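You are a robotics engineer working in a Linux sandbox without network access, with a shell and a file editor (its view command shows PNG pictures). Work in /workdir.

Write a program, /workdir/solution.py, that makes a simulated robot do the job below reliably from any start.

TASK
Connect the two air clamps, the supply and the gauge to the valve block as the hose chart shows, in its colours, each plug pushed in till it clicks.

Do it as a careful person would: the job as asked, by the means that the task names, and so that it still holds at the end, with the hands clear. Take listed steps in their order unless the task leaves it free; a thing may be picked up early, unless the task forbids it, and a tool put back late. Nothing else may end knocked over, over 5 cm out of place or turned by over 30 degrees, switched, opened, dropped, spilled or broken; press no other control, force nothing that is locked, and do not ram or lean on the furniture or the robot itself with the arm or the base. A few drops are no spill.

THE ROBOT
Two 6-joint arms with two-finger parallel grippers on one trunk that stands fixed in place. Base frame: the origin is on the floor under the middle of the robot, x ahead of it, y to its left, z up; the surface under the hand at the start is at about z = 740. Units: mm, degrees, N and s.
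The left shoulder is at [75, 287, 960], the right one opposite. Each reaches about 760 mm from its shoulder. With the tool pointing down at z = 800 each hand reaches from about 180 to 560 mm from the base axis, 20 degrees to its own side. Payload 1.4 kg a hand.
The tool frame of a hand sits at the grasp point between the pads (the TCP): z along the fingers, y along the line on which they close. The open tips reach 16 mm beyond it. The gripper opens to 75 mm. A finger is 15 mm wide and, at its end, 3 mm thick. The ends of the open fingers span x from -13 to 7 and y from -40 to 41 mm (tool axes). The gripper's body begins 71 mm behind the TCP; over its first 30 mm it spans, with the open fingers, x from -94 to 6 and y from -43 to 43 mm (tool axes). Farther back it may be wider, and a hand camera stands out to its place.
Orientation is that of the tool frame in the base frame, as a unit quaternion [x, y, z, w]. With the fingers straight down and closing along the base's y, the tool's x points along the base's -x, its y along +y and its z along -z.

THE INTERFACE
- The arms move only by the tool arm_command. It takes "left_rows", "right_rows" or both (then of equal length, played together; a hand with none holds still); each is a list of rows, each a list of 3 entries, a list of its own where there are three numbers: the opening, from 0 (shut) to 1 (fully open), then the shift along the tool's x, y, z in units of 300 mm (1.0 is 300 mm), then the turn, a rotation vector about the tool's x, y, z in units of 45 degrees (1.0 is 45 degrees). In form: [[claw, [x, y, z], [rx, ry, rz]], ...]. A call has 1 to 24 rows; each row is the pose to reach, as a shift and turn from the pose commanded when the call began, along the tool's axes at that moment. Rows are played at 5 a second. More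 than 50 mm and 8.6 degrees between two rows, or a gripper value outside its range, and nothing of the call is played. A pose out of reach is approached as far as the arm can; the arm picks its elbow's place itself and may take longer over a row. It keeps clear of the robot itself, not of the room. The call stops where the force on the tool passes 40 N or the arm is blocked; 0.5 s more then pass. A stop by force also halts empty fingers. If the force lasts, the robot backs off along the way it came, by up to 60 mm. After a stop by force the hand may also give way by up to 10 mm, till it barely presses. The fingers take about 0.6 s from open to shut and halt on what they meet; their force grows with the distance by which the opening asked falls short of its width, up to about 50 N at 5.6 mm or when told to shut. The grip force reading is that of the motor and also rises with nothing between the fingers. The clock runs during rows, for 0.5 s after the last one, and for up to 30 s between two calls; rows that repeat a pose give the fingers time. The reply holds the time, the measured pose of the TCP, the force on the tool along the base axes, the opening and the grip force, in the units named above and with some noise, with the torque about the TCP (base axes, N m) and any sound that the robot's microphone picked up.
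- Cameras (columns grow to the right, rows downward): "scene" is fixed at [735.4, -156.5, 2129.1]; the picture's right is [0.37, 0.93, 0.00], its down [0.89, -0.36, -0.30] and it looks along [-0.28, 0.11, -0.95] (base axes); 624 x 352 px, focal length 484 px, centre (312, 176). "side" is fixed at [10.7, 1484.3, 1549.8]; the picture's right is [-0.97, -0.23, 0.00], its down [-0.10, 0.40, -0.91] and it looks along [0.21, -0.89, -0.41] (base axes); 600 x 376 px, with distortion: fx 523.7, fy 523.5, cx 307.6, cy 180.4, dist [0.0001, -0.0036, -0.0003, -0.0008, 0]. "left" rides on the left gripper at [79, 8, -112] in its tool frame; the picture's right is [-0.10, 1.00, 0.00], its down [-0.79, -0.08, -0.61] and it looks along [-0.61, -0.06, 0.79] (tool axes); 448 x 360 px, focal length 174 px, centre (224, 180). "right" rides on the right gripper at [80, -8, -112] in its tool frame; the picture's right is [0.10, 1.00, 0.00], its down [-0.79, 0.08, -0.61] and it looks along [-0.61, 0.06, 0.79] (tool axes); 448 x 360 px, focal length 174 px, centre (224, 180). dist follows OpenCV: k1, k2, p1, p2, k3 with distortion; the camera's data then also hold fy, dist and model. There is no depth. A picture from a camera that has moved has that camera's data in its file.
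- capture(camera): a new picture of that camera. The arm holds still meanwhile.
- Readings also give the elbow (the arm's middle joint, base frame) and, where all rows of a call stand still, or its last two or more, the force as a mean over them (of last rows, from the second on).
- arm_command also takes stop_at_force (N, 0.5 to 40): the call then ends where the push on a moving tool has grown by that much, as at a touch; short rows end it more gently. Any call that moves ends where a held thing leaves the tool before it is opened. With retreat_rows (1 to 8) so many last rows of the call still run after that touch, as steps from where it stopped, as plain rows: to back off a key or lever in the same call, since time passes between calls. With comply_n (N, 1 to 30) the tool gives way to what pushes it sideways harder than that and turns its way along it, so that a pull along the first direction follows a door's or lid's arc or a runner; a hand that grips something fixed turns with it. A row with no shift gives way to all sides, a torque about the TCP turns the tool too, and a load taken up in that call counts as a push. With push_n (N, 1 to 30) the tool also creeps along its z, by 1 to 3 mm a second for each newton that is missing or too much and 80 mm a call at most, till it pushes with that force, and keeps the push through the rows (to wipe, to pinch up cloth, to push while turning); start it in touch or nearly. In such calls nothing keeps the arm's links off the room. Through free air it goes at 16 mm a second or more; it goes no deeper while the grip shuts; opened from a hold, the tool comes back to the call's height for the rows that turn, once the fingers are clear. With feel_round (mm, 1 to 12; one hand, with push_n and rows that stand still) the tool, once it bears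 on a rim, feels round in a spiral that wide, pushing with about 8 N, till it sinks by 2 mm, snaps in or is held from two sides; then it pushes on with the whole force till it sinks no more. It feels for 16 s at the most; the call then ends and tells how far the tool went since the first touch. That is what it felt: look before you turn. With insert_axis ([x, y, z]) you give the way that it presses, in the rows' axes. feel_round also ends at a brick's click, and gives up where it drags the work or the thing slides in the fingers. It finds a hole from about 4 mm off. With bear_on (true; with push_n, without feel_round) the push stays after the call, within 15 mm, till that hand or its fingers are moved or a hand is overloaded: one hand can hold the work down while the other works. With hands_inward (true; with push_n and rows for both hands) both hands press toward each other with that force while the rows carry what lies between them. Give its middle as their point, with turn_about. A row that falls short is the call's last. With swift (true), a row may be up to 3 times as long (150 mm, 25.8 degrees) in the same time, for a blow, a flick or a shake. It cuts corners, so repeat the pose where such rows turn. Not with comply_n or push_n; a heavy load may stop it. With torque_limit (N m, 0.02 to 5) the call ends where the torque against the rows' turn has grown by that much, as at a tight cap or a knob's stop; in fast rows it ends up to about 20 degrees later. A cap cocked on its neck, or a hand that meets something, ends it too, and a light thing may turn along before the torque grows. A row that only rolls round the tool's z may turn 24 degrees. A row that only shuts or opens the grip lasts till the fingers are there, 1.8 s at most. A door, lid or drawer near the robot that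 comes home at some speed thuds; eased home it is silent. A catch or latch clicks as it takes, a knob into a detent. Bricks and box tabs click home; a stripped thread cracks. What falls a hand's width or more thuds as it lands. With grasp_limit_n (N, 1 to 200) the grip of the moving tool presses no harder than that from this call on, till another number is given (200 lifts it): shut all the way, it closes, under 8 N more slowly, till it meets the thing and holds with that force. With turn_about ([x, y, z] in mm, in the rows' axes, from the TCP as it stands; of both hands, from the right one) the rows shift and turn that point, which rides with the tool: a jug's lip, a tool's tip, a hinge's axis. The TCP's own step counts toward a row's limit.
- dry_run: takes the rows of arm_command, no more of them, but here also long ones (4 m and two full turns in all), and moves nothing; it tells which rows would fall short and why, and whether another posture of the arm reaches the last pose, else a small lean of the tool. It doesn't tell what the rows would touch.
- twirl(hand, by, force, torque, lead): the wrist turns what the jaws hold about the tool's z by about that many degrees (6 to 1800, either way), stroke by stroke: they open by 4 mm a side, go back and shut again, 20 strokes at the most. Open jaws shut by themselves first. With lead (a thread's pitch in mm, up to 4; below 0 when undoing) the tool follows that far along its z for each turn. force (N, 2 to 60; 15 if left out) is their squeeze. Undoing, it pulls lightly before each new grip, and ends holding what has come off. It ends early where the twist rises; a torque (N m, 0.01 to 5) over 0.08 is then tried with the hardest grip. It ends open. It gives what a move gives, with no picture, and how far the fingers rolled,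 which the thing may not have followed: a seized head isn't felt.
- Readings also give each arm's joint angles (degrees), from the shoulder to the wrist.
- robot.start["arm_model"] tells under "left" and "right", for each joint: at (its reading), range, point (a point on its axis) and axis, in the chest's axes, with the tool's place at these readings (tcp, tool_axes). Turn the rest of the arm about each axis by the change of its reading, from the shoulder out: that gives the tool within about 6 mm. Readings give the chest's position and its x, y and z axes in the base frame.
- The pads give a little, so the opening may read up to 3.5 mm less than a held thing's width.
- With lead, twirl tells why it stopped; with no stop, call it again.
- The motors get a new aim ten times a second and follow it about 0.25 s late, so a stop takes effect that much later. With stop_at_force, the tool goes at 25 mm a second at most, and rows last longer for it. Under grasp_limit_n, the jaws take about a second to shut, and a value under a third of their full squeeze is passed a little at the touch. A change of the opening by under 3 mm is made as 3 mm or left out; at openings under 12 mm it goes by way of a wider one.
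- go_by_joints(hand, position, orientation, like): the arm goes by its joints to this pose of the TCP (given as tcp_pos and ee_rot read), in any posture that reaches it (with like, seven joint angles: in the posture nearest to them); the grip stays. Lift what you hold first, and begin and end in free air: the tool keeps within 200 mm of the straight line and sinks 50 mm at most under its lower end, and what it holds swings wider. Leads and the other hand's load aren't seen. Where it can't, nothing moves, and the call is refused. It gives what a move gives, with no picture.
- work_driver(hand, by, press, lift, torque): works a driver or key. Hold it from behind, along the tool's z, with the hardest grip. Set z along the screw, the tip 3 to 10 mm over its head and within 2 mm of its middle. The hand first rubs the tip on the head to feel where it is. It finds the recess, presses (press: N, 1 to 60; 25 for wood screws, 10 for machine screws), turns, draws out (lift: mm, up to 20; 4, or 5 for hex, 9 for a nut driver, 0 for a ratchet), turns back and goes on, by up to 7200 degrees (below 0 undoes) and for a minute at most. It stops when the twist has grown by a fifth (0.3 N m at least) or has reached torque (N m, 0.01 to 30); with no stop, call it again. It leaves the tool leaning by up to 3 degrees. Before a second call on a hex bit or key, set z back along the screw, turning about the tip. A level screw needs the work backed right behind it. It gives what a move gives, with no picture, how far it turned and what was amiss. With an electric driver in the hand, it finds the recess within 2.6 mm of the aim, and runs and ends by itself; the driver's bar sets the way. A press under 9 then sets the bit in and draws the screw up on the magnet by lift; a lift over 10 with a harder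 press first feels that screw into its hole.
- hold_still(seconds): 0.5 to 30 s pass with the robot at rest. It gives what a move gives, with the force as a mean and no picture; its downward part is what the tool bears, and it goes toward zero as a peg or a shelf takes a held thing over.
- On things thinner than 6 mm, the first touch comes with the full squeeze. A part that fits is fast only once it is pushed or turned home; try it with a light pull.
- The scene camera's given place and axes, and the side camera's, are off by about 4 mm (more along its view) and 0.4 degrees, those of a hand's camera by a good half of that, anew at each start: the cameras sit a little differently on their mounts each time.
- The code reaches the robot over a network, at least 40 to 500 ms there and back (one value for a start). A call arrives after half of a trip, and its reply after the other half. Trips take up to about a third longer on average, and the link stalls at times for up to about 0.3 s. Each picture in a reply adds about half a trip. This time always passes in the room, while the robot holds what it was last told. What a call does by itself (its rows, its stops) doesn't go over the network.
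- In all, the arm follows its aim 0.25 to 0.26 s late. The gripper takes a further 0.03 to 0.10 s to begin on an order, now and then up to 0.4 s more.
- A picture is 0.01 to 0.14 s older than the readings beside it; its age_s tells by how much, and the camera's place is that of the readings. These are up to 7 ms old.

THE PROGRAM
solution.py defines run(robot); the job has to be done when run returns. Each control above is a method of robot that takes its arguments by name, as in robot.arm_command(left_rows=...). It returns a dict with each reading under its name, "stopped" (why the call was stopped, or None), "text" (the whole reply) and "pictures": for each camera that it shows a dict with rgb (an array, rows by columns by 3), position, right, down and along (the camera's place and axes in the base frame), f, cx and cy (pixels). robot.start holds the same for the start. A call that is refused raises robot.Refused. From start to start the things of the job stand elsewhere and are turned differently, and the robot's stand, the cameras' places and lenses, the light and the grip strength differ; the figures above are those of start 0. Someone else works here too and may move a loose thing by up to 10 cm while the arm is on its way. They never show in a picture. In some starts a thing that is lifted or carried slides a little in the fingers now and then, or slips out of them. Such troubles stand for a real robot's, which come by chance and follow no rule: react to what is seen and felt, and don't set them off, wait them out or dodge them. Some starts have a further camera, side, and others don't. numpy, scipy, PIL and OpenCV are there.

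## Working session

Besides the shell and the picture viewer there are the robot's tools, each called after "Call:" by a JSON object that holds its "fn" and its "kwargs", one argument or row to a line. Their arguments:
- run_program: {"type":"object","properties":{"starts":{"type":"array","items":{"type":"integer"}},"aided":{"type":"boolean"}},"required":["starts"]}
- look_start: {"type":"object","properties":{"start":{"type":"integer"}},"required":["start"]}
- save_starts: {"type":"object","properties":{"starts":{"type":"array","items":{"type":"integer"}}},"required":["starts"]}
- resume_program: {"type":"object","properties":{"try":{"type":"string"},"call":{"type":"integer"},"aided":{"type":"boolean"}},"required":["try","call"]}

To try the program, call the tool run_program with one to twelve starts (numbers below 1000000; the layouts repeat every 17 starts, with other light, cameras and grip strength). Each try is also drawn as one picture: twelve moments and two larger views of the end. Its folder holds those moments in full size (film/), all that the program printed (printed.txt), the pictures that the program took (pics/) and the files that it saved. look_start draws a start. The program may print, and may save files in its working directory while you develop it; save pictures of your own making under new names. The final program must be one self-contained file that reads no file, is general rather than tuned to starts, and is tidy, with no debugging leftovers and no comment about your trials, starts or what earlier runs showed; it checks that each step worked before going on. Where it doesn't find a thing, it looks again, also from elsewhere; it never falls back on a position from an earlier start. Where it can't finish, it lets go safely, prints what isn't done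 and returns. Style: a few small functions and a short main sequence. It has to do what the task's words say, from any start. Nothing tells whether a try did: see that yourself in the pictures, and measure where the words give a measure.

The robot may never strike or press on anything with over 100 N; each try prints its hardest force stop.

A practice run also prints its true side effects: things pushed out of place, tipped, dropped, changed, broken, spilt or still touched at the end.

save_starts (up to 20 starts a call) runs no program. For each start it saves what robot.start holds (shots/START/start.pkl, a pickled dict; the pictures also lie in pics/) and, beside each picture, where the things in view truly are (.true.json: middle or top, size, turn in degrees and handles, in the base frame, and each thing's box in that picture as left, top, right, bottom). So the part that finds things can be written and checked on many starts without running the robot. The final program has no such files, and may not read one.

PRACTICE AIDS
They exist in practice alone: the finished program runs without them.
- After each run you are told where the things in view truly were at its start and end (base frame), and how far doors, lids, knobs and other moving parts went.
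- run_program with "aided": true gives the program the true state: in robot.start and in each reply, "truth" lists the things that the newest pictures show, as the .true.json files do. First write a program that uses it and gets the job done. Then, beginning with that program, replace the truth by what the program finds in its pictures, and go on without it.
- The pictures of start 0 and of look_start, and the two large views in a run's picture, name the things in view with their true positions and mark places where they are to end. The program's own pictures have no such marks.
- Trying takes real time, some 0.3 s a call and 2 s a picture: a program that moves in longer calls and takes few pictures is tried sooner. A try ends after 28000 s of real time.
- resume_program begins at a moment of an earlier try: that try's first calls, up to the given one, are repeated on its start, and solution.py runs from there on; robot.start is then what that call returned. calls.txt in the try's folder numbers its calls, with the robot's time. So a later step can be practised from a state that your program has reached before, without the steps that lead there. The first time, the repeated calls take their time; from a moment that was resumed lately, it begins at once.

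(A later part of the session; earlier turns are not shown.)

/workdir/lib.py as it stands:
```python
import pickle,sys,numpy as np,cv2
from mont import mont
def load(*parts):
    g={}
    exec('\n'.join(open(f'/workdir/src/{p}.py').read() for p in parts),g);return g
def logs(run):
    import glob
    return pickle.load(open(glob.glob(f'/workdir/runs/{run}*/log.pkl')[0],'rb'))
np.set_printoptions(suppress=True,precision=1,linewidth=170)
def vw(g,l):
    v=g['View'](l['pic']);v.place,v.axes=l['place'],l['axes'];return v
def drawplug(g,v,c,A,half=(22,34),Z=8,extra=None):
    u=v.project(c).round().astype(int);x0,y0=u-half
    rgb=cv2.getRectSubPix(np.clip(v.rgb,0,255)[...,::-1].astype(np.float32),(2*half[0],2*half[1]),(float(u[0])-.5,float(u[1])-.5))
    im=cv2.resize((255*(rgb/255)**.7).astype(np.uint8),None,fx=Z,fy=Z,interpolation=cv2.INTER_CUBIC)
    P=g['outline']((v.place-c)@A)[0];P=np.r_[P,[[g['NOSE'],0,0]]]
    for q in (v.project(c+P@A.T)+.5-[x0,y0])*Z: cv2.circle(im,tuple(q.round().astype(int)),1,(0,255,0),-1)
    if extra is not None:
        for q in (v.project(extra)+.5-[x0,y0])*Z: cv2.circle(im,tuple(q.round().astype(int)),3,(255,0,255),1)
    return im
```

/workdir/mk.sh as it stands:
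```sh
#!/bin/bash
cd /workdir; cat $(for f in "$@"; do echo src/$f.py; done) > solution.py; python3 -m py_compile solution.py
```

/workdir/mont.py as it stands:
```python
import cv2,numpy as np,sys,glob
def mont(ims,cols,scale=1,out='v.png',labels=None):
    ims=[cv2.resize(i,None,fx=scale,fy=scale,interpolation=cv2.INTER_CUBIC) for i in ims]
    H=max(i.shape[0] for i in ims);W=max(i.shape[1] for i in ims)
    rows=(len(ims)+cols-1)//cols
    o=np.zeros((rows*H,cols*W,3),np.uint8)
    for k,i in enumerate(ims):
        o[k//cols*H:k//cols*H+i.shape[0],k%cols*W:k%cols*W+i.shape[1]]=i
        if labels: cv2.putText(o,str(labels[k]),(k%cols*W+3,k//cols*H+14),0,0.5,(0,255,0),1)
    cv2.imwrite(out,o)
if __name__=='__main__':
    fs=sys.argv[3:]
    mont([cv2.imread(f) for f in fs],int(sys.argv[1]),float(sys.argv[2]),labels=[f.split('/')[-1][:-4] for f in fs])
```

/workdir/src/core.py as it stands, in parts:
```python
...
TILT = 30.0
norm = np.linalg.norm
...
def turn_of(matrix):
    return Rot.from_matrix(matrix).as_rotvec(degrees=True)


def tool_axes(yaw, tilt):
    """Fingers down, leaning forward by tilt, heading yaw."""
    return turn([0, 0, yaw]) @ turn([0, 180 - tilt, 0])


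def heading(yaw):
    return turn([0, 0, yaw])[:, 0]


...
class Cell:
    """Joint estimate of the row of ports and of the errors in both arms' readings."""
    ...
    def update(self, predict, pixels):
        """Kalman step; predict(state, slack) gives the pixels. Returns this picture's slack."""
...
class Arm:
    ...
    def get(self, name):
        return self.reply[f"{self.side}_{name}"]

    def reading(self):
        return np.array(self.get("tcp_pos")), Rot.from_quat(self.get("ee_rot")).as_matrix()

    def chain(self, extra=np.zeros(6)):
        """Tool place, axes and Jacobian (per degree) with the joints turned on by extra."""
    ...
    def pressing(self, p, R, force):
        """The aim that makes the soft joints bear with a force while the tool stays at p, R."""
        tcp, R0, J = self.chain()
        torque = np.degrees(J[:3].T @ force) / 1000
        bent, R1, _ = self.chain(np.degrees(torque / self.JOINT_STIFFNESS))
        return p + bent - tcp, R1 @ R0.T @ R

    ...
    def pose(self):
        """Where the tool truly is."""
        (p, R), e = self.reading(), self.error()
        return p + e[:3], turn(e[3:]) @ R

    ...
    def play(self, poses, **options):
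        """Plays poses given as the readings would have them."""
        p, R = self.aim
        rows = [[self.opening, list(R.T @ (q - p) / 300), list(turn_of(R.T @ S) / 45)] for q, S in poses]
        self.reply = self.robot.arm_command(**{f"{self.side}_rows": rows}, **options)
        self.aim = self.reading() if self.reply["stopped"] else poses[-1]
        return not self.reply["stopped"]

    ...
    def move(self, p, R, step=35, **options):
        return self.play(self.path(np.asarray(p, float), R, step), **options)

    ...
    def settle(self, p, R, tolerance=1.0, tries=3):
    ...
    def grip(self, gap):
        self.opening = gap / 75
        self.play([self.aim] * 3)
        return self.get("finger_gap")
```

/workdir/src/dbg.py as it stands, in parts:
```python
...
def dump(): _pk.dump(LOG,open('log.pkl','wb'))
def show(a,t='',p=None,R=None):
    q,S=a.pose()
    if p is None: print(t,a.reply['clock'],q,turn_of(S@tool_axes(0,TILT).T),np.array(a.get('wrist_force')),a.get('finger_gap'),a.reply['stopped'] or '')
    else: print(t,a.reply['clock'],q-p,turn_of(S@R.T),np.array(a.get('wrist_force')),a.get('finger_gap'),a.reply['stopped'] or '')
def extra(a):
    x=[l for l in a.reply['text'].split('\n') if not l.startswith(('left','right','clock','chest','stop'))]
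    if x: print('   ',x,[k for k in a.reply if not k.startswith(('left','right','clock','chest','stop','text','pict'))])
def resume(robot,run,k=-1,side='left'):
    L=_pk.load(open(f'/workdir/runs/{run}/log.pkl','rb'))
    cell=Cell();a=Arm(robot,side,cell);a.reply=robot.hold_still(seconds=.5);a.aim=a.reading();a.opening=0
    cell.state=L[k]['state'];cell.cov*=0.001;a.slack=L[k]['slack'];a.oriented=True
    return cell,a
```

Call:
{"fn": "resume_program", "kwargs": {
  "try": "015_start0",
  "call": 49,
  "aided": true
}}

```text
start 0: the program ran to its end; ended at 156 s after 27 calls; force stops 0; side effects: wj hose blue a is still touched; picture: runs/022_start0/film.png
truly, at the start (base frame, mm): yellow clamp hose middle [273.0, 256.0, 746.0]; yellow hose plug middle [349.0, 355.0, 747.0], turned -57.0 degrees; yellow hose plug middle [382.0, 288.0, 748.0], turned -49.0 degrees; blue clamp hose middle [298.0, 161.0, 746.0]; blue hose plug middle [411.0, 202.0, 747.0], turned -94.0 degrees; blue hose plug middle [410.0, 111.0, 747.0], turned -92.0 degrees; red clamp hose middle [260.0, 15.0, 744.0]; red hose plug middle [369.0, 70.0, 747.0], turned -86.0 degrees; red hose plug middle [376.0, -23.0, 747.0], turned -86.0 degrees; red clamp hose middle [337.0, -84.0, 744.0]; red hose plug middle [452.0, -49.0, 747.0], turned -97.0 degrees; red hose plug middle [447.0, -144.0, 747.0], turned -97.0 degrees; blue clamp hose middle [269.0, -164.0, 746.0]; blue hose plug middle [339.0, -40.0, 755.0], turned -50.0 degrees; blue hose plug middle [399.0, -206.0, 747.0], turned -83.0 degrees; white clamp hose middle [314.0, -301.0, 744.0]
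truly, at the end (base frame, mm): yellow clamp hose middle [304.0, 234.0, 754.0]; yellow hose plug middle [345.0, 347.0, 748.0], turned -46.0 degrees; yellow hose plug middle [401.0, 296.0, 751.0], turned -26.0 degrees; blue clamp hose middle [338.0, 147.0, 758.0]; blue hose plug middle [456.0, 193.0, 780.0], turned -91.0 degrees; blue hose plug middle [444.0, 91.0, 748.0], turned -92.0 degrees; red clamp hose middle [260.0, 15.0, 744.0]; red hose plug middle [369.0, 70.0, 747.0], turned -86.0 degrees; red hose plug middle [376.0, -23.0, 747.0], turned -86.0 degrees; red clamp hose middle [337.0, -84.0, 744.0]; red hose plug middle [452.0, -49.0, 747.0], turned -97.0 degrees; red hose plug middle [447.0, -144.0, 747.0], turned -97.0 degrees; blue clamp hose middle [269.0, -164.0, 746.0]; blue hose plug middle [339.0, -40.0, 755.0], turned -50.0 degrees; blue hose plug middle [399.0, -206.0, 747.0], turned -83.0 degrees; white clamp hose middle [314.0, -301.0, 744.0]
[[464.0, 192.0, 785.0]]
-2 91.9 [-1.2  0.2  0.3] [ 0.2  1.3  0.3] [-2.7 -0.2  0.0] 13.3 
-3 94.9 [-3.9  0.8 -0.2] [ 0.4  2.0  0.2] [-2.0 -0.1 -1.2] 13.3 
[[460.0, 193.0, 784.0]]
6 98.1 [-0.5  0.6  0.5] [ 0.3  1.5  0.2] [-4.7 -0.2 -0.4] 13.3 
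9 101.1 [ 0.0  0.4  0.4] [ 0.2  1.5  0.2] [-3.9  1.7  0.4] 13.3 
11 104.2 [ 0.7  0.2  0.4] [ 0.2  1.3  0.2] [-3.4  1.0 -0.1] 13.3 
12 107.2 [ 1.0  0.3  0.4] [ 0.2  1.3  0.2] [-3.5 -0.6  0.1] 13.3 
13 110.2 [ 3.3  0.3  0.2] [-0.1  0.9  0.2] [-0.5  0.0 -1.5] 13.3 
14 113.2 [ 4.1  0.0  0.3] [-0.1  0.8  0.2] [-2.8  0.9 -0.8] 13.3 
15 116.2 [ 4.2  0.0  0.4] [-0.1  0.8  0.2] [-1.1 -0.2 -0.9] 13.3 
18 119.3 [ 4.5 -0.5  0.3] [-0.1  0.7  0.2] [-3.6  0.1 -0.4] 13.3 
[[468.0, 192.0, 785.0]]
0 3 123.2 [ 5.7 -0.8  0.8] [-0.1  0.6  0.2] [-1.5 -0.3 -0.1] 13.3 
0 -3 127.1 [ 6.0  0.2  0.8] [-0.2  0.5  0.3] [-1.9 -1.2  1.1] 13.3 
3 0 130.9 [ 5.9  0.1  0.8] [-0.1  0.6  0.4] [-2.5  0.3 -1.1] 13.3 
-3 0 134.7 [ 5.8 -0.8  1.0] [-0.1  0.7  0.2] [-1.8  0.0  0.8] 13.3 
[[470.0, 192.0, 786.0]]
-2 137.9 [ 5.3 -1.0  0.9] [-0.1  0.7  0.1] [-0.6  0.1 -0.4] 13.3 
-4 140.9 [ 4.7 -0.2  1.1] [-0.1  0.9  0.2] [ 0.5 -1.4 -0.9] 13.3 
-5 143.9 [ 4.3 -0.5  0.9] [-0.0  1.0  0.1] [ 1.4 -0.5 -1.6] 13.3 
-6 146.9 [ 3.8 -0.3  0.9] [-0.0  1.2  0.1] [ 0.1  0.6 -1.5] 13.3 
-7 150.0 [ 3.3 -0.0  1.0] [-0.0  1.3  0.1] [ 1.6  0.4 -1.3] 13.3 
-8 153.1 [ 2.1 -0.1  1.0] [-0.0  1.5  0.1] [-1.2  0.1 -0.5] 13.3 
-9 156.1 [-8.9  1.7 -4.1] [-0.1  3.2 -0.1] [-2.2  1.3 -0.3] 13.3 
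[[456.0, 193.0, 780.0]]
```

```bash
cd /workdir; 
cat > src/e2.py <<'E'
def run(robot):
    cell,a=resume(robot,'013_start0',-3)
    b=Arm(robot,'right',cell);b.reply=a.reply;b.aim=b.reading();b.oriented=True;b.opening=0
    cell.state[12:]=[0.3,0.7,0.2,-1.4,0.7,-0.6,0.7,1.5,-6.5]
    R=tool_axes(cell.yaw,TILT);d=heading(cell.yaw)
    base=a.aim[0]+[0,0,0.],a.aim[1];p0=a.pose()[0]
    def truth():
        r=robot.capture(camera='left');print([t['centre'] for t in r.get('truth',[]) if t['name']=='blue hose plug' and t['centre'][1]>170])
    def ramp(F,base):
        fs=list(np.linspace(0,F,13)[1:])+list(np.linspace(F,0,13)[1:])
        ok=a.play([a.pressing(base[0],base[1],d*f) for f in fs]);show(a,f'{F}',p0,R);extra(a);return ok
    for F in (26,30,34,38):
        if not ramp(F,base): break
        truth()
    truth()
    a.aim=a.reading()
    a.grip(24);truth();a.move(a.pose()[0]+[-30,0,50],R);a.move([350,300,900],R);truth()
    b.move([380,-50,900],tool_axes(60,30));b.move([400,60,830],tool_axes(75,40))
    b.settle([440,160,800],tool_axes(70,40),tries=1);show(b);robot.capture(camera='right')
    b.settle([430,170,810],tool_axes(90,10),tries=1);show(b);robot.capture(camera='right')
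    dump()
E
./mk.sh core plug dbg e2
```

```text
(no output)
```

Call:
{"fn": "resume_program", "kwargs": {
  "try": "015_start0",
  "call": 53,
  "aided": true
}}

```text
start 0: the program ran to its end; ended at 124 s after 16 calls; force stops 0; side effects: none; picture: runs/023_start0/film.png
truly, at the start (base frame, mm): yellow clamp hose middle [273.0, 256.0, 746.0]; yellow hose plug middle [349.0, 355.0, 747.0], turned -57.0 degrees; yellow hose plug middle [382.0, 288.0, 748.0], turned -49.0 degrees; blue clamp hose middle [298.0, 161.0, 746.0]; blue hose plug middle [411.0, 202.0, 747.0], turned -94.0 degrees; blue hose plug middle [410.0, 111.0, 747.0], turned -92.0 degrees; red clamp hose middle [260.0, 15.0, 744.0]; red hose plug middle [369.0, 70.0, 747.0], turned -86.0 degrees; red hose plug middle [376.0, -23.0, 747.0], turned -86.0 degrees; red clamp hose middle [337.0, -84.0, 744.0]; red hose plug middle [452.0, -49.0, 747.0], turned -97.0 degrees; red hose plug middle [447.0, -144.0, 747.0], turned -97.0 degrees; blue clamp hose middle [269.0, -164.0, 746.0]; blue hose plug middle [339.0, -40.0, 755.0], turned -50.0 degrees; blue hose plug middle [399.0, -206.0, 747.0], turned -83.0 degrees; white clamp hose middle [314.0, -301.0, 744.0]
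truly, at the end (base frame, mm): yellow clamp hose middle [318.0, 238.0, 754.0]; yellow hose plug middle [351.0, 359.0, 748.0], turned -40.0 degrees; yellow hose plug middle [426.0, 291.0, 751.0], turned -34.0 degrees; blue clamp hose middle [351.0, 150.0, 759.0]; blue hose plug middle [472.0, 192.0, 785.0], turned -90.0 degrees; blue hose plug middle [453.0, 89.0, 748.0], turned -94.0 degrees; red clamp hose middle [260.0, 15.0, 744.0]; red hose plug middle [369.0, 70.0, 747.0], turned -86.0 degrees; red hose plug middle [376.0, -23.0, 747.0], turned -86.0 degrees; red clamp hose middle [337.0, -84.0, 744.0]; red hose plug middle [452.0, -49.0, 747.0], turned -97.0 degrees; red hose plug middle [447.0, -144.0, 747.0], turned -97.0 degrees; blue clamp hose middle [269.0, -164.0, 746.0]; blue hose plug middle [339.0, -40.0, 755.0], turned -50.0 degrees; blue hose plug middle [399.0, -206.0, 747.0], turned -83.0 degrees; white clamp hose middle [314.0, -301.0, 744.0]
26 107.0 [ 0.7  0.1  0.4] [-0.0 -0.0  0.2] [-2.4 -0.4  0.6] 13.3 
[[470.0, 192.0, 785.0]]
30 110.4 [ 5.3  1.0  2.4] [-0.2 -1.0  0.6] [ 0.6 -1.8 -1.6] 13.3 stopped in row 14 (left hand): the arm was blocked; the commanded pose is now the measured one
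[[472.0, 192.0, 786.0]]
[[472.0, 192.0, 785.0]]
[[472.0, 192.0, 785.0]]
 122.4 [ 440.5  160.8  803.5] [ 6.2 -9.4 70.0] [ 0.1 -1.1  0.2] 0.0 
 123.8 [ 444.3  175.2  820.6] [ 0.0 -3.3 76.6] [-1.7 -2.7  1.2] 0.0
```

```bash
cd /workdir; python3 - <<'E'
import cv2,glob
from mont import mont
fs=sorted(glob.glob('runs/023_start0/pics/*.png'))[-2:]
ims=[cv2.imread(f)[::-1,::-1] for f in fs]
print(fs)
mont([i[120:280,184:384] for i in ims],2,4.5)
E
```

```text
['runs/023_start0/pics/091_right.png', 'runs/023_start0/pics/093_right.png']
```

View /workdir/v.png

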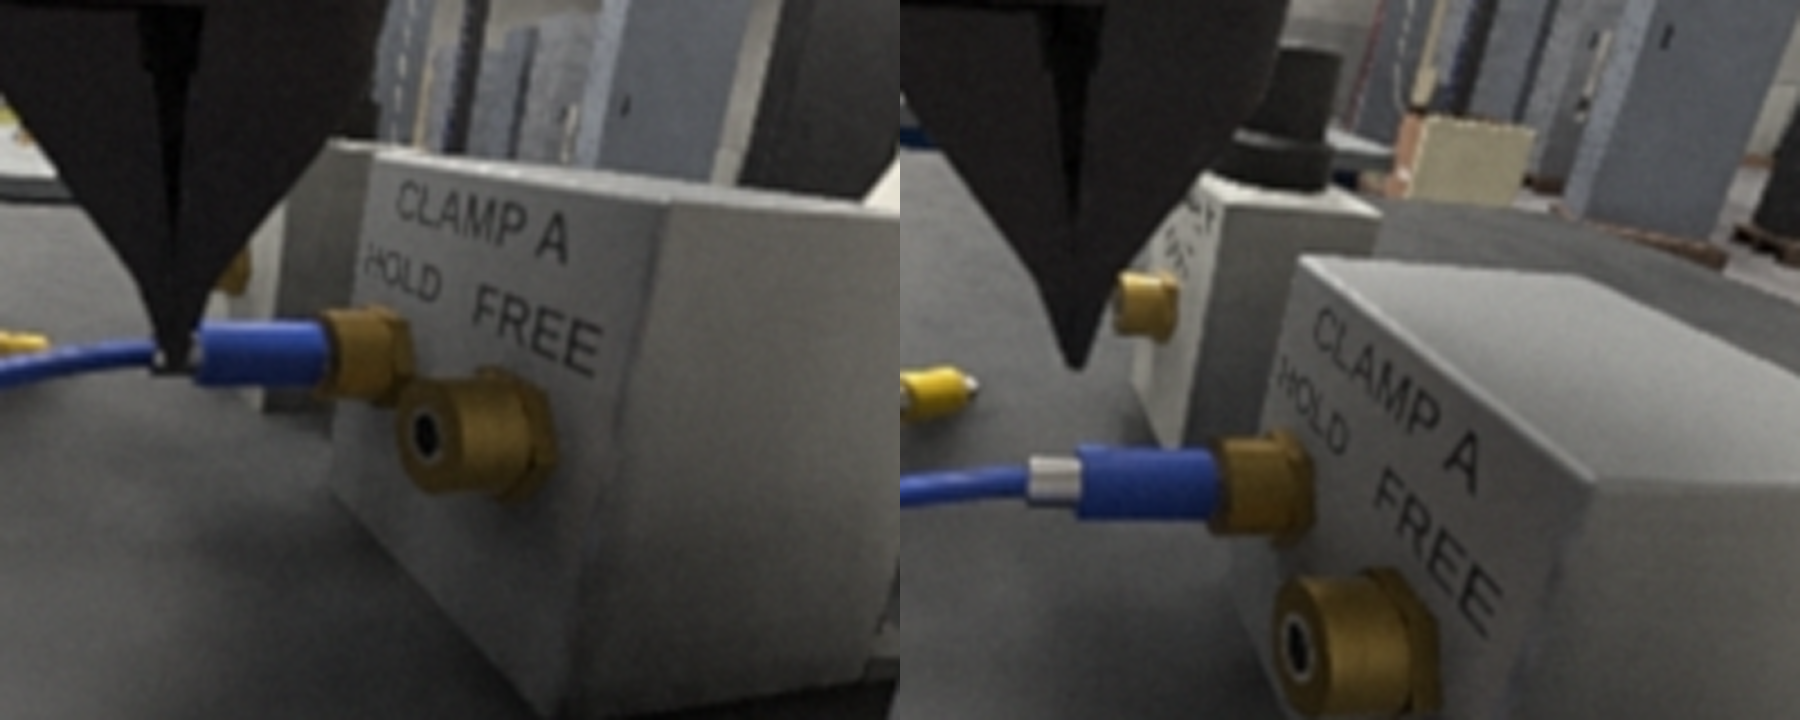

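```bash
cd /workdir; sed -n 53,62p runs/023_start0/calls.txt
cat > src/e2.py <<'E'
def run(robot):
    print(robot.start['text'][-600:])
    cell,a=resume(robot,'013_start0',-3)
    R=tool_axes(cell.yaw,TILT);d=heading(cell.yaw)
    base=a.aim[0]+[-3,0,-1.],a.aim[1];p0=a.pose()[0]
    def truth():
        r=robot.capture(camera='left');print([t['centre'] for t in r.get('truth',[]) if t['name']=='blue hose plug' and t['centre'][1]>170])
    def ramp(F,base):
        fs=list(np.linspace(0,F,9)[1:])+list(np.linspace(F,0,9)[1:])
        ok=a.play([a.pressing(base[0],base[1],d*f) for f in fs]);show(a,f'{F}',p0,R);extra(a);return ok
    for F in (-5,-9,-12,-15,-20,-25):
        if not ramp(F,base): break
        truth()
        if a.pose()[0][0]<p0[0]-12: break
    dump()
E
./mk.sh core plug dbg e2
```

```text
53 100.5 s arm_command
54 101.6 s hold_still
55 107.0 s arm_command
56 107.2 s capture
57 110.4 s arm_command
58 110.5 s capture
59 111.8 s arm_command
60 112.0 s capture
61 113.1 s arm_command
62 114.5 s arm_command
```

Call:
{"fn": "resume_program", "kwargs": {
  "try": "023_start0",
  "call": 57,
  "aided": true
}}

```text
start 0: the program ran to its end; ended at 131 s after 11 calls; force stops 0; side effects: wj hose blue a is still touched; picture: runs/024_start0/film.png
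truly, at the start (base frame, mm): yellow clamp hose middle [273.0, 256.0, 746.0]; yellow hose plug middle [349.0, 355.0, 747.0], turned -57.0 degrees; yellow hose plug middle [382.0, 288.0, 748.0], turned -49.0 degrees; blue clamp hose middle [298.0, 161.0, 746.0]; blue hose plug middle [411.0, 202.0, 747.0], turned -94.0 degrees; blue hose plug middle [410.0, 111.0, 747.0], turned -92.0 degrees; red clamp hose middle [260.0, 15.0, 744.0]; red hose plug middle [369.0, 70.0, 747.0], turned -86.0 degrees; red hose plug middle [376.0, -23.0, 747.0], turned -86.0 degrees; red clamp hose middle [337.0, -84.0, 744.0]; red hose plug middle [452.0, -49.0, 747.0], turned -97.0 degrees; red hose plug middle [447.0, -144.0, 747.0], turned -97.0 degrees; blue clamp hose middle [269.0, -164.0, 746.0]; blue hose plug middle [339.0, -40.0, 755.0], turned -50.0 degrees; blue hose plug middle [399.0, -206.0, 747.0], turned -83.0 degrees; white clamp hose middle [314.0, -301.0, 744.0]
truly, at the end (base frame, mm): yellow clamp hose middle [322.0, 229.0, 750.0]; yellow hose plug middle [349.0, 354.0, 748.0], turned -37.0 degrees; yellow hose plug middle [434.0, 281.0, 749.0], turned -37.0 degrees; blue clamp hose middle [332.0, 150.0, 750.0]; blue hose plug middle [455.0, 191.0, 774.0], turned -90.0 degrees; blue hose plug middle [431.0, 83.0, 748.0], turned -98.0 degrees; red clamp hose middle [260.0, 15.0, 744.0]; red hose plug middle [369.0, 70.0, 747.0], turned -86.0 degrees; red hose plug middle [376.0, -23.0, 747.0], turned -86.0 degrees; red clamp hose middle [337.0, -84.0, 744.0]; red hose plug middle [452.0, -49.0, 747.0], turned -97.0 degrees; red hose plug middle [447.0, -144.0, 747.0], turned -97.0 degrees; blue clamp hose middle [269.0, -164.0, 746.0]; blue hose plug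 middle [339.0, -40.0, 755.0], turned -50.0 degrees; blue hose plug middle [399.0, -206.0, 747.0], turned -83.0 degrees; white clamp hose middle [314.0, -301.0, 744.0]
[188.1, 261.8, 1198.1]
right_tcp_pos: [279.9, -300.1, 998.8]
right_ee_rot: [0.004, 1.0, -0.001, -0.004]
right_wrist_force: [-0.5, 0.6, 0.9]
right_ft_torque: [-0.02, 0.0, 0.0]
right_finger_gap: 75.1
right_finger_force: 0.1
right_joint angles: [-0.1, -1.3, 0.0, 101.7, 80.1, 90.1, 0.4]
right_elbow: [73.9, -299.8, 1223.9]
left joints allow a turn about the tool's z of: [140.0, -100.0]
chest position: [0.1, -0.0, 960.1]
chest axes: [[1.0, -0.0001, 0.0], [0.0001, 1.0, 0.0], [0.0, 0.0, 1.0]]
stops so far: 1
stopped in row 14 (left hand): the arm was blocked; the commanded pose is now the measured one
-5 115.3 [-0.1 -0.2  0.2] [-0.2 -0.6  0.4] [ 3.6 -1.9 -1.8] 13.3 
[[472.0, 192.0, 786.0]]
-9 119.3 [-0.2 -0.4  0.1] [-0.2 -0.6  0.4] [ 3.1 -1.5 -3.1] 13.3 
[[472.0, 192.0, 786.0]]
-12 123.3 [-0.4 -0.3 -0.1] [-0.3 -0.7  0.3] [ 1.8 -1.1 -3.3] 13.3 
[[472.0, 192.0, 785.0]]
-15 127.3 [-0.5 -0.3 -0.3] [-0.3 -0.7  0.3] [ 1.5 -1.0 -2.9] 13.3 
[[472.0, 192.0, 785.0]]
-20 131.3 [-20.1   0.4 -13.7] [ 0.8  3.1 -0.3] [-0.1 -1.1 -2.5] 13.7 
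[[454.0, 192.0, 773.0]]
```

```bash
cd /workdir
python3 - <<'E'
from lib import *
L=logs('004_start9')
print(L[0].keys())
for i,l in enumerate(L):
    p=l['pic'];print(i,l.get('side'),np.round(p['position']),np.round(p['along'],2))
E
```

```text
dict_keys(['stopped', 'text', 'clock', 'left_tcp_pos', 'left_ee_rot', 'left_wrist_force', 'left_ft_torque', 'left_finger_gap', 'left_finger_force', 'left_joint angles', 'left_elbow', 'right_tcp_pos', 'right_ee_rot', 'right_wrist_force', 'right_ft_torque', 'right_finger_gap', 'right_finger_force', 'right_joint angles', 'right_elbow', 'chest position', 'chest axes', 'truth', 'pictures', 'arm_model'])Traceback (most recent call last):
  File "<stdin>", line 5, in <module>
KeyError: 'pic'
```

```bash
cd /workdir; python3 - <<'E'
import cv2
from mont import mont
ims=[cv2.imread(f'shots/{k}/pics/000_{"left" if k%2 else "right"}.png')[::-1,::-1].copy() for k in range(16)]
mont(ims,4,1,labels=range(16))
E
```

```text
(no output)
```

View /workdir/v.png

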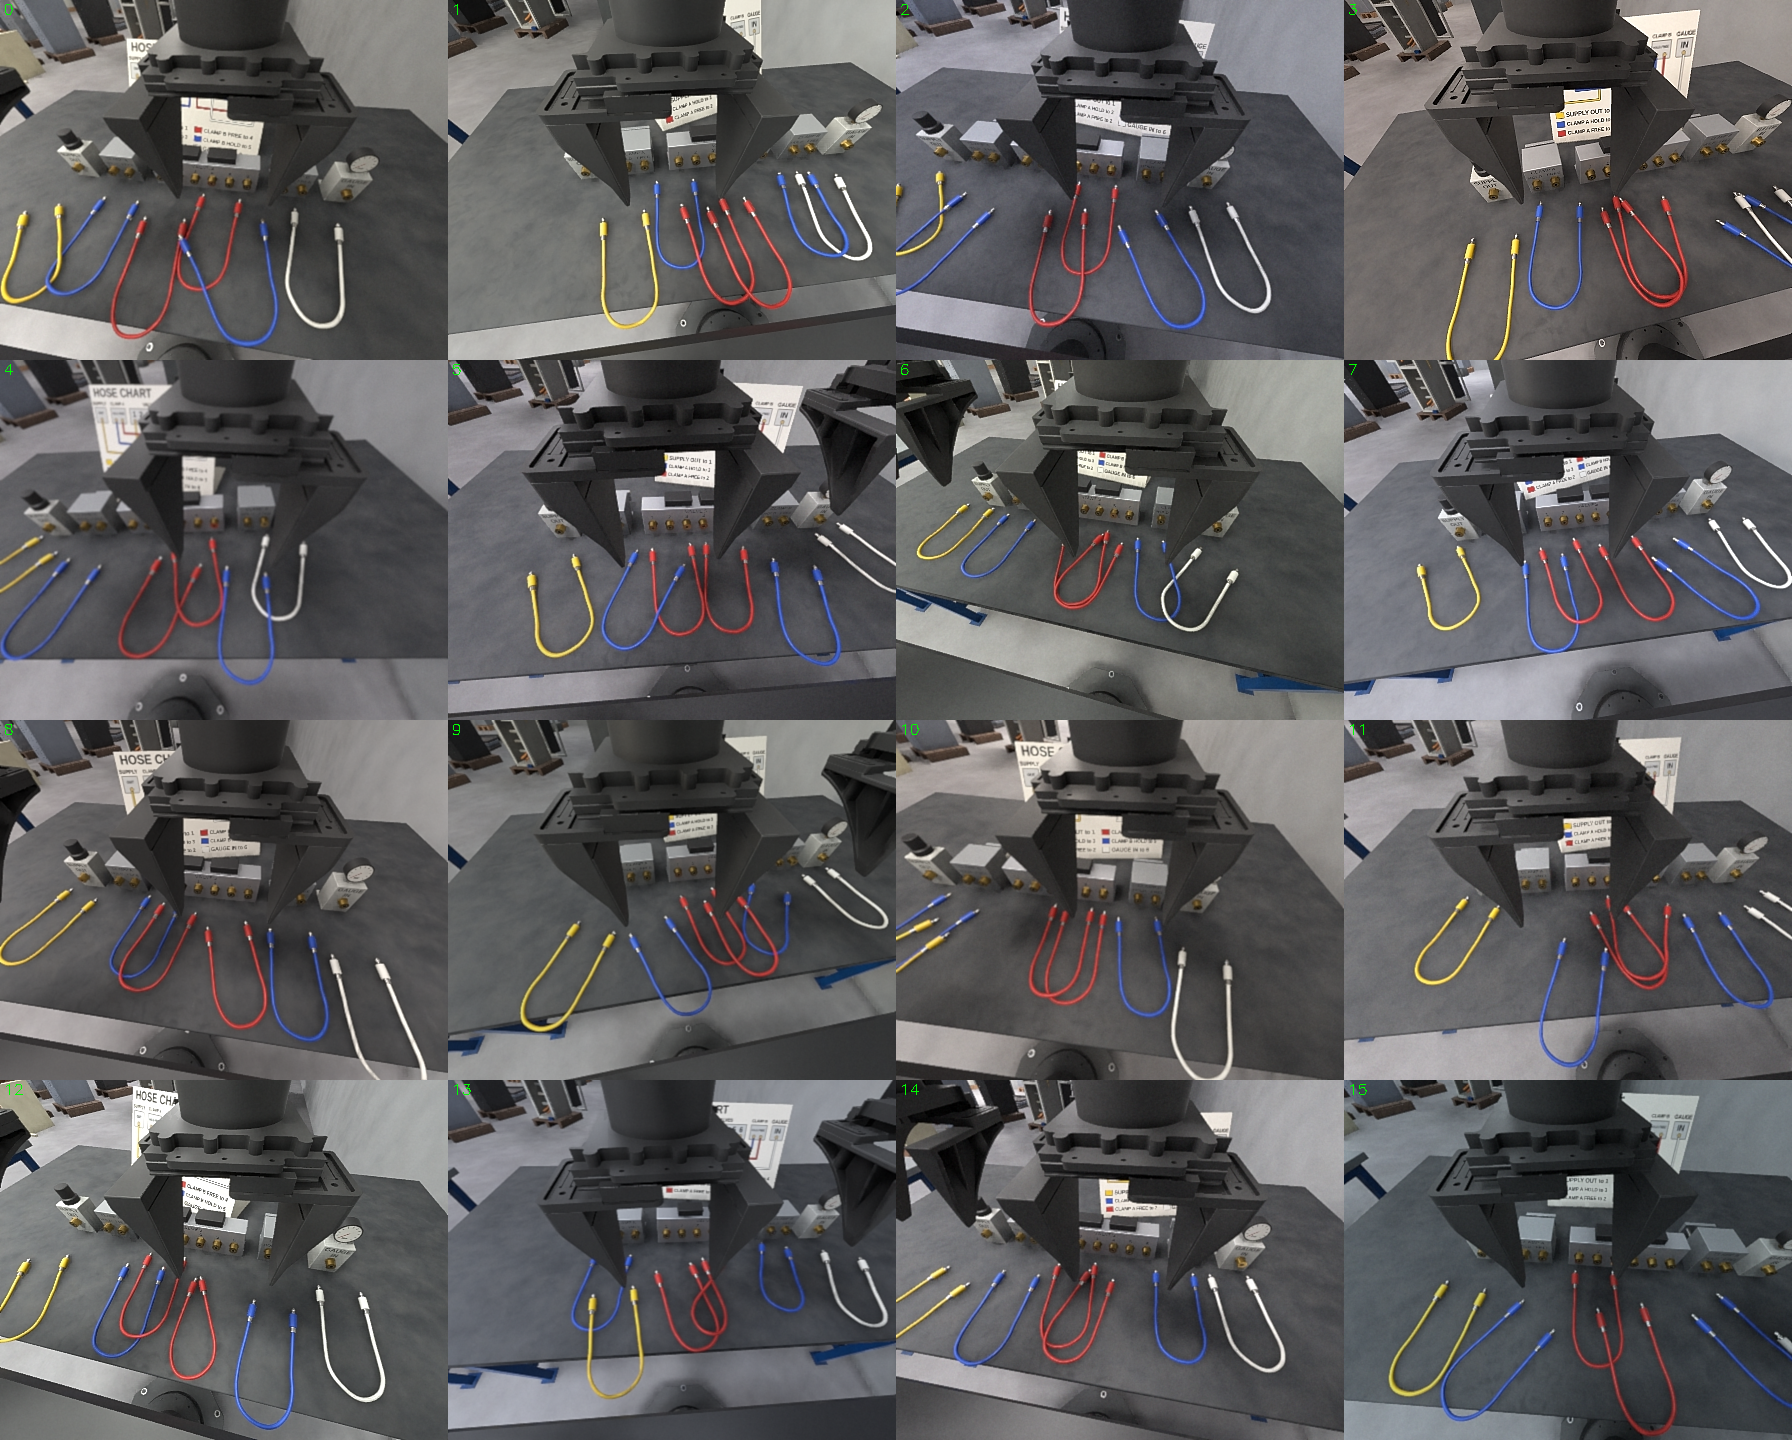

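```bash
cd /workdir; python3 - <<'E'
from lib import *
s=pickle.load(open('shots/0/start.pkl','rb'))
np.set_printoptions(precision=2)
for side in ('left','right'):
    m=s['arm_model'][side]
    for k,v in m.items(): print(side,k,v)
for k in range(17):
    s=pickle.load(open(f'shots/{k}/start.pkl','rb'));print(k,s['chest position'],s['chest axes'][0],s['left_tcp_pos'],s['right_tcp_pos'],s['arm_model']['left']['point'][0])
E
```

```text
left at [39.9, 8.37, 0.0, 88.49, 82.65, 90.05, 39.47]
left range [[-148.0, 173.0], [-88.0, 118.0], [0.0, 0.0], [2.0, 175.0], [-88.0, 88.0], [2.0, 178.0], [-118.0, 118.0]]
left point [[60.0, 300.0, -40.9], [75.3, 287.2, 0.0], [75.3, 287.2, 0.0], [104.8, 262.5, 261.2], [296.9, 101.9, 291.5], [327.7, 76.2, 217.9], [297.7, 101.3, 182.2]]
left axis [[0.0, 0.0, -1.0], [0.6414, 0.7672, 0.0], [0.0, 0.0, 0.0], [0.6414, 0.7672, 0.0], [0.6414, 0.7672, 0.0], [0.7671, -0.6414, 0.0085], [-0.0072, 0.0048, 1.0]]
left slides [False, False, False, False, False, False, False]
left tcp [254.6, 101.0, 50.9]
left tool_axes [[-0.9999, 0.0074, -0.0072], [0.0075, 1.0, -0.0047], [0.0072, -0.0048, -1.0]]
right at [30.03, 14.26, 0.0, 81.41, 84.19, 89.39, 29.39]
right range [[-148.0, 173.0], [-88.0, 118.0], [0.0, 0.0], [2.0, 175.0], [-88.0, 88.0], [2.0, 178.0], [-118.0, 118.0]]
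right point [[60.0, -300.0, -40.9], [77.3, -290.0, 0.0], [77.3, -290.0, 0.0], [133.6, -257.4, 255.9], [349.8, -132.4, 291.4], [384.1, -112.6, 217.5], [349.8, -132.0, 182.1]]
right axis [[0.0, 0.0, 1.0], [-0.5005, 0.8657, 0.0], [0.0, 0.0, 0.0], [-0.5005, 0.8657, 0.0], [-0.5005, 0.8657, 0.0], [-0.8657, -0.5005, -0.0026], [-0.0031, 0.0105, -0.9999]]
right slides [False, False, False, False, False, False, False]
right tcp [305.4, -131.1, 51.2]
right tool_axes [[-0.9999, -0.0113, 0.0029], [-0.0113, 0.9999, 0.0105], [-0.0031, 0.0105, -0.9999]]
0 [0.0, -0.0, 960.1] [1.0, -0.0002, 0.0] [254.8, 101.0, 1010.9] [305.4, -131.3, 1011.0] [60.0, 300.0, -40.9]
1 [0.1, -0.1, 959.9] [1.0, 0.0, 0.0] [278.4, 187.6, 1010.6] [289.5, -425.4, 1006.8] [60.0, 300.0, -40.9]
2 [-0.1, -0.1, 960.0] [1.0, -0.0002, 0.0] [250.7, 103.1, 1012.3] [301.6, -144.1, 1011.2] [60.0, 300.0, -40.9]
3 [0.1, -0.1, 960.0] [1.0, -0.0002, 0.0] [320.7, 233.8, 1010.7] [261.5, -71.7, 1011.0] [60.0, 300.0, -40.9]
4 [0.0, -0.1, 960.0] [1.0, -0.0002, 0.0] [270.5, 38.9, 1012.3] [306.0, -248.1, 1010.3] [60.0, 300.0, -40.9]
5 [-0.0, -0.1, 960.1] [1.0, -0.0002, 0.0] [261.2, 80.9, 1011.1] [307.6, -131.5, 1011.2] [60.0, 300.0, -40.9]
6 [0.0, -0.2, 959.9] [1.0, -0.0002, 0.0] [322.8, 228.1, 1010.5] [266.7, -47.9, 1011.2] [60.0, 300.0, -40.9]
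7 [0.0, 0.1, 959.8] [1.0, -0.0002, 0.0] [285.7, 175.4, 1010.7] [293.1, -415.5, 1007.9] [60.0, 300.0, -40.9]
8 [0.0, -0.2, 960.0] [1.0, -0.0002, 0.0] [262.1, 70.1, 1012.4] [282.5, -174.2, 1010.4] [60.0, 300.0, -40.9]
9 [-0.1, -0.1, 959.8] [1.0, -0.0002, 0.0] [261.9, 70.8, 1011.9] [286.1, -169.0, 1010.9] [60.0, 300.0, -40.9]
10 [-0.2, 0.1, 960.2] [1.0, -0.0002, 0.0] [300.7, 139.7, 1012.1] [300.1, -155.1, 1013.7] [60.0, 300.0, -40.9]
11 [-0.1, 0.0, 960.1] [1.0, 0.0, 0.0] [307.0, 251.7, 1010.8] [285.3, -422.4, 1007.4] [60.0, 300.0, -40.9]
12 [-0.1, 0.0, 960.1] [1.0, -0.0002, 0.0] [261.4, 71.3, 1012.1] [286.3, -169.6, 1010.6] [60.0, 300.0, -40.9]
13 [-0.1, 0.2, 960.1] [1.0, -0.0002, 0.0] [264.0, 69.5, 1011.3] [298.7, -156.4, 1013.7] [60.0, 300.0, -40.9]
14 [0.1, -0.0, 960.0] [1.0, -0.0002, 0.0] [304.3, 138.2, 1010.9] [258.3, -81.0, 1011.0] [60.0, 300.0, -40.9]
15 [-0.1, -0.0, 960.0] [1.0, -0.0002, 0.0] [321.3, 229.1, 1011.5] [266.6, -44.9, 1012.2] [60.0, 300.0, -40.9]
16 [-0.2, -0.1, 960.0] [1.0, 0.0, 0.0] [271.5, 448.9, 1008.5] [252.3, -99.1, 1011.7] [60.0, 300.0, -40.9]
```

```bash
cd /workdir; cat > t_reach.py <<'E'
from lib import *
g=load('core');globals().update(g)
s=pickle.load(open('shots/0/start.pkl','rb'))
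class R_: start=s
a=Arm(R_,'left',Cell())
m=a.model;rng=np.array([r for r,x in zip(m['range'],m['axis']) if any(x)]);now=np.array([r for r,x in zip(a.get('joint angles'),m['axis']) if any(x)])
def ik(p,R):
    q=np.zeros(6)
    for _ in range(40):
        t,S,J=a.chain(q);S=S@np.array(m['tool_axes']).T
        e=np.r_[p-[0,0,960]-t,3*turn_of(R@S.T)]
        J=J*np.array([1,1,1,3,3,3])[:,None]
        d=np.linalg.solve(J.T@J+0.05*np.eye(6),J.T@e);d*=min(1,20/abs(d).max())
        q=np.clip(now+q+d,rng[:,0]+3,rng[:,1]-3)-now
        if norm(e)<1: return now+q
    return None
if __name__=='__main__':
  for tilt,z in ((0,950),(0,900),(-10,950),(-15,900),(-20,850),(10,950),(30,760),(30,797)):
    print('tilt',tilt,'z',z)
    for y in (-150,-50,50,150,300,450,550):
        xs=[x for x in range(150,700,25) if ik(np.array([x,y,z]),tool_axes(0,tilt)) is not None]
        print('  y',y,(xs[0],xs[-1]) if xs else None,end='')
    print()
  for yaw in (-120,-90,-60,-30,30,60,90,120):
    print('yaw',yaw,end='')
    for y in (-50,150,300,450):
        xs=[x for x in range(150,700,25) if ik(np.array([x,y,760]),tool_axes(yaw,30)) is not None]
        print('  y',y,(xs[0],xs[-1]) if xs else None,end='')
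    print()
E
python3 t_reach.py
```

```text
tilt 0 z 950
  y -150 None  y -50 (150, 300)  y 50 (150, 375)  y 150 (150, 425)  y 300 (150, 450)  y 450 (150, 425)  y 550 (150, 375)
tilt 0 z 900
  y -150 (150, 200)  y -50 (150, 350)  y 50 (150, 425)  y 150 (150, 475)  y 300 (150, 500)  y 450 (150, 475)  y 550 (150, 425)
tilt -10 z 950
  y -150 None  y -50 (150, 225)  y 50 (150, 300)  y 150 (150, 350)  y 300 (150, 375)  y 450 (150, 350)  y 550 (150, 300)
tilt -15 z 900
  y -150 (150, 150)  y -50 (150, 275)  y 50 (150, 350)  y 150 (150, 375)  y 300 (150, 400)  y 450 (150, 375)  y 550 (150, 350)
tilt -20 z 850
  y -150 (150, 175)  y -50 (150, 275)  y 50 (150, 350)  y 150 (150, 400)  y 300 (150, 400)  y 450 (150, 400)  y 550 (150, 350)
tilt 10 z 950
  y -150 None  y -50 (150, 350)  y 50 (150, 450)  y 150 (150, 500)  y 300 (150, 525)  y 450 (150, 500)  y 550 (150, 450)
tilt 30 z 760
  y -150 (150, 425)  y -50 (150, 550)  y 50 (150, 600)  y 150 (150, 650)  y 300 (275, 675)  y 450 (150, 650)  y 550 (150, 600)
tilt 30 z 797
  y -150 (150, 425)  y -50 (150, 525)  y 50 (150, 600)  y 150 (150, 650)  y 300 (250, 675)  y 450 (150, 650)  y 550 (150, 600)
yaw -120  y -50 (150, 475)  y 150 (150, 525)  y 300 None  y 450 None
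yaw -90  y -50 (150, 525)  y 150 (175, 575)  y 300 (175, 575)  y 450 None
yaw -60  y -50 (150, 550)  y 150 (200, 625)  y 300 (200, 625)  y 450 (250, 575)
yaw -30  y -50 (150, 550)  y 150 (175, 650)  y 300 (250, 650)  y 450 (150, 625)
yaw 30  y -50 (150, 500)  y 150 (150, 625)  y 300 (250, 650)  y 450 (175, 650)
yaw 60  y -50 (400, 425)  y 150 (250, 575)  y 300 (200, 625)  y 450 (200, 625)
yaw 90  y -50 None  y 150 None  y 300 (175, 575)  y 450 (175, 575)
yaw 120  y -50 None  y 150 None  y 300 None  y 450 (150, 525)
```

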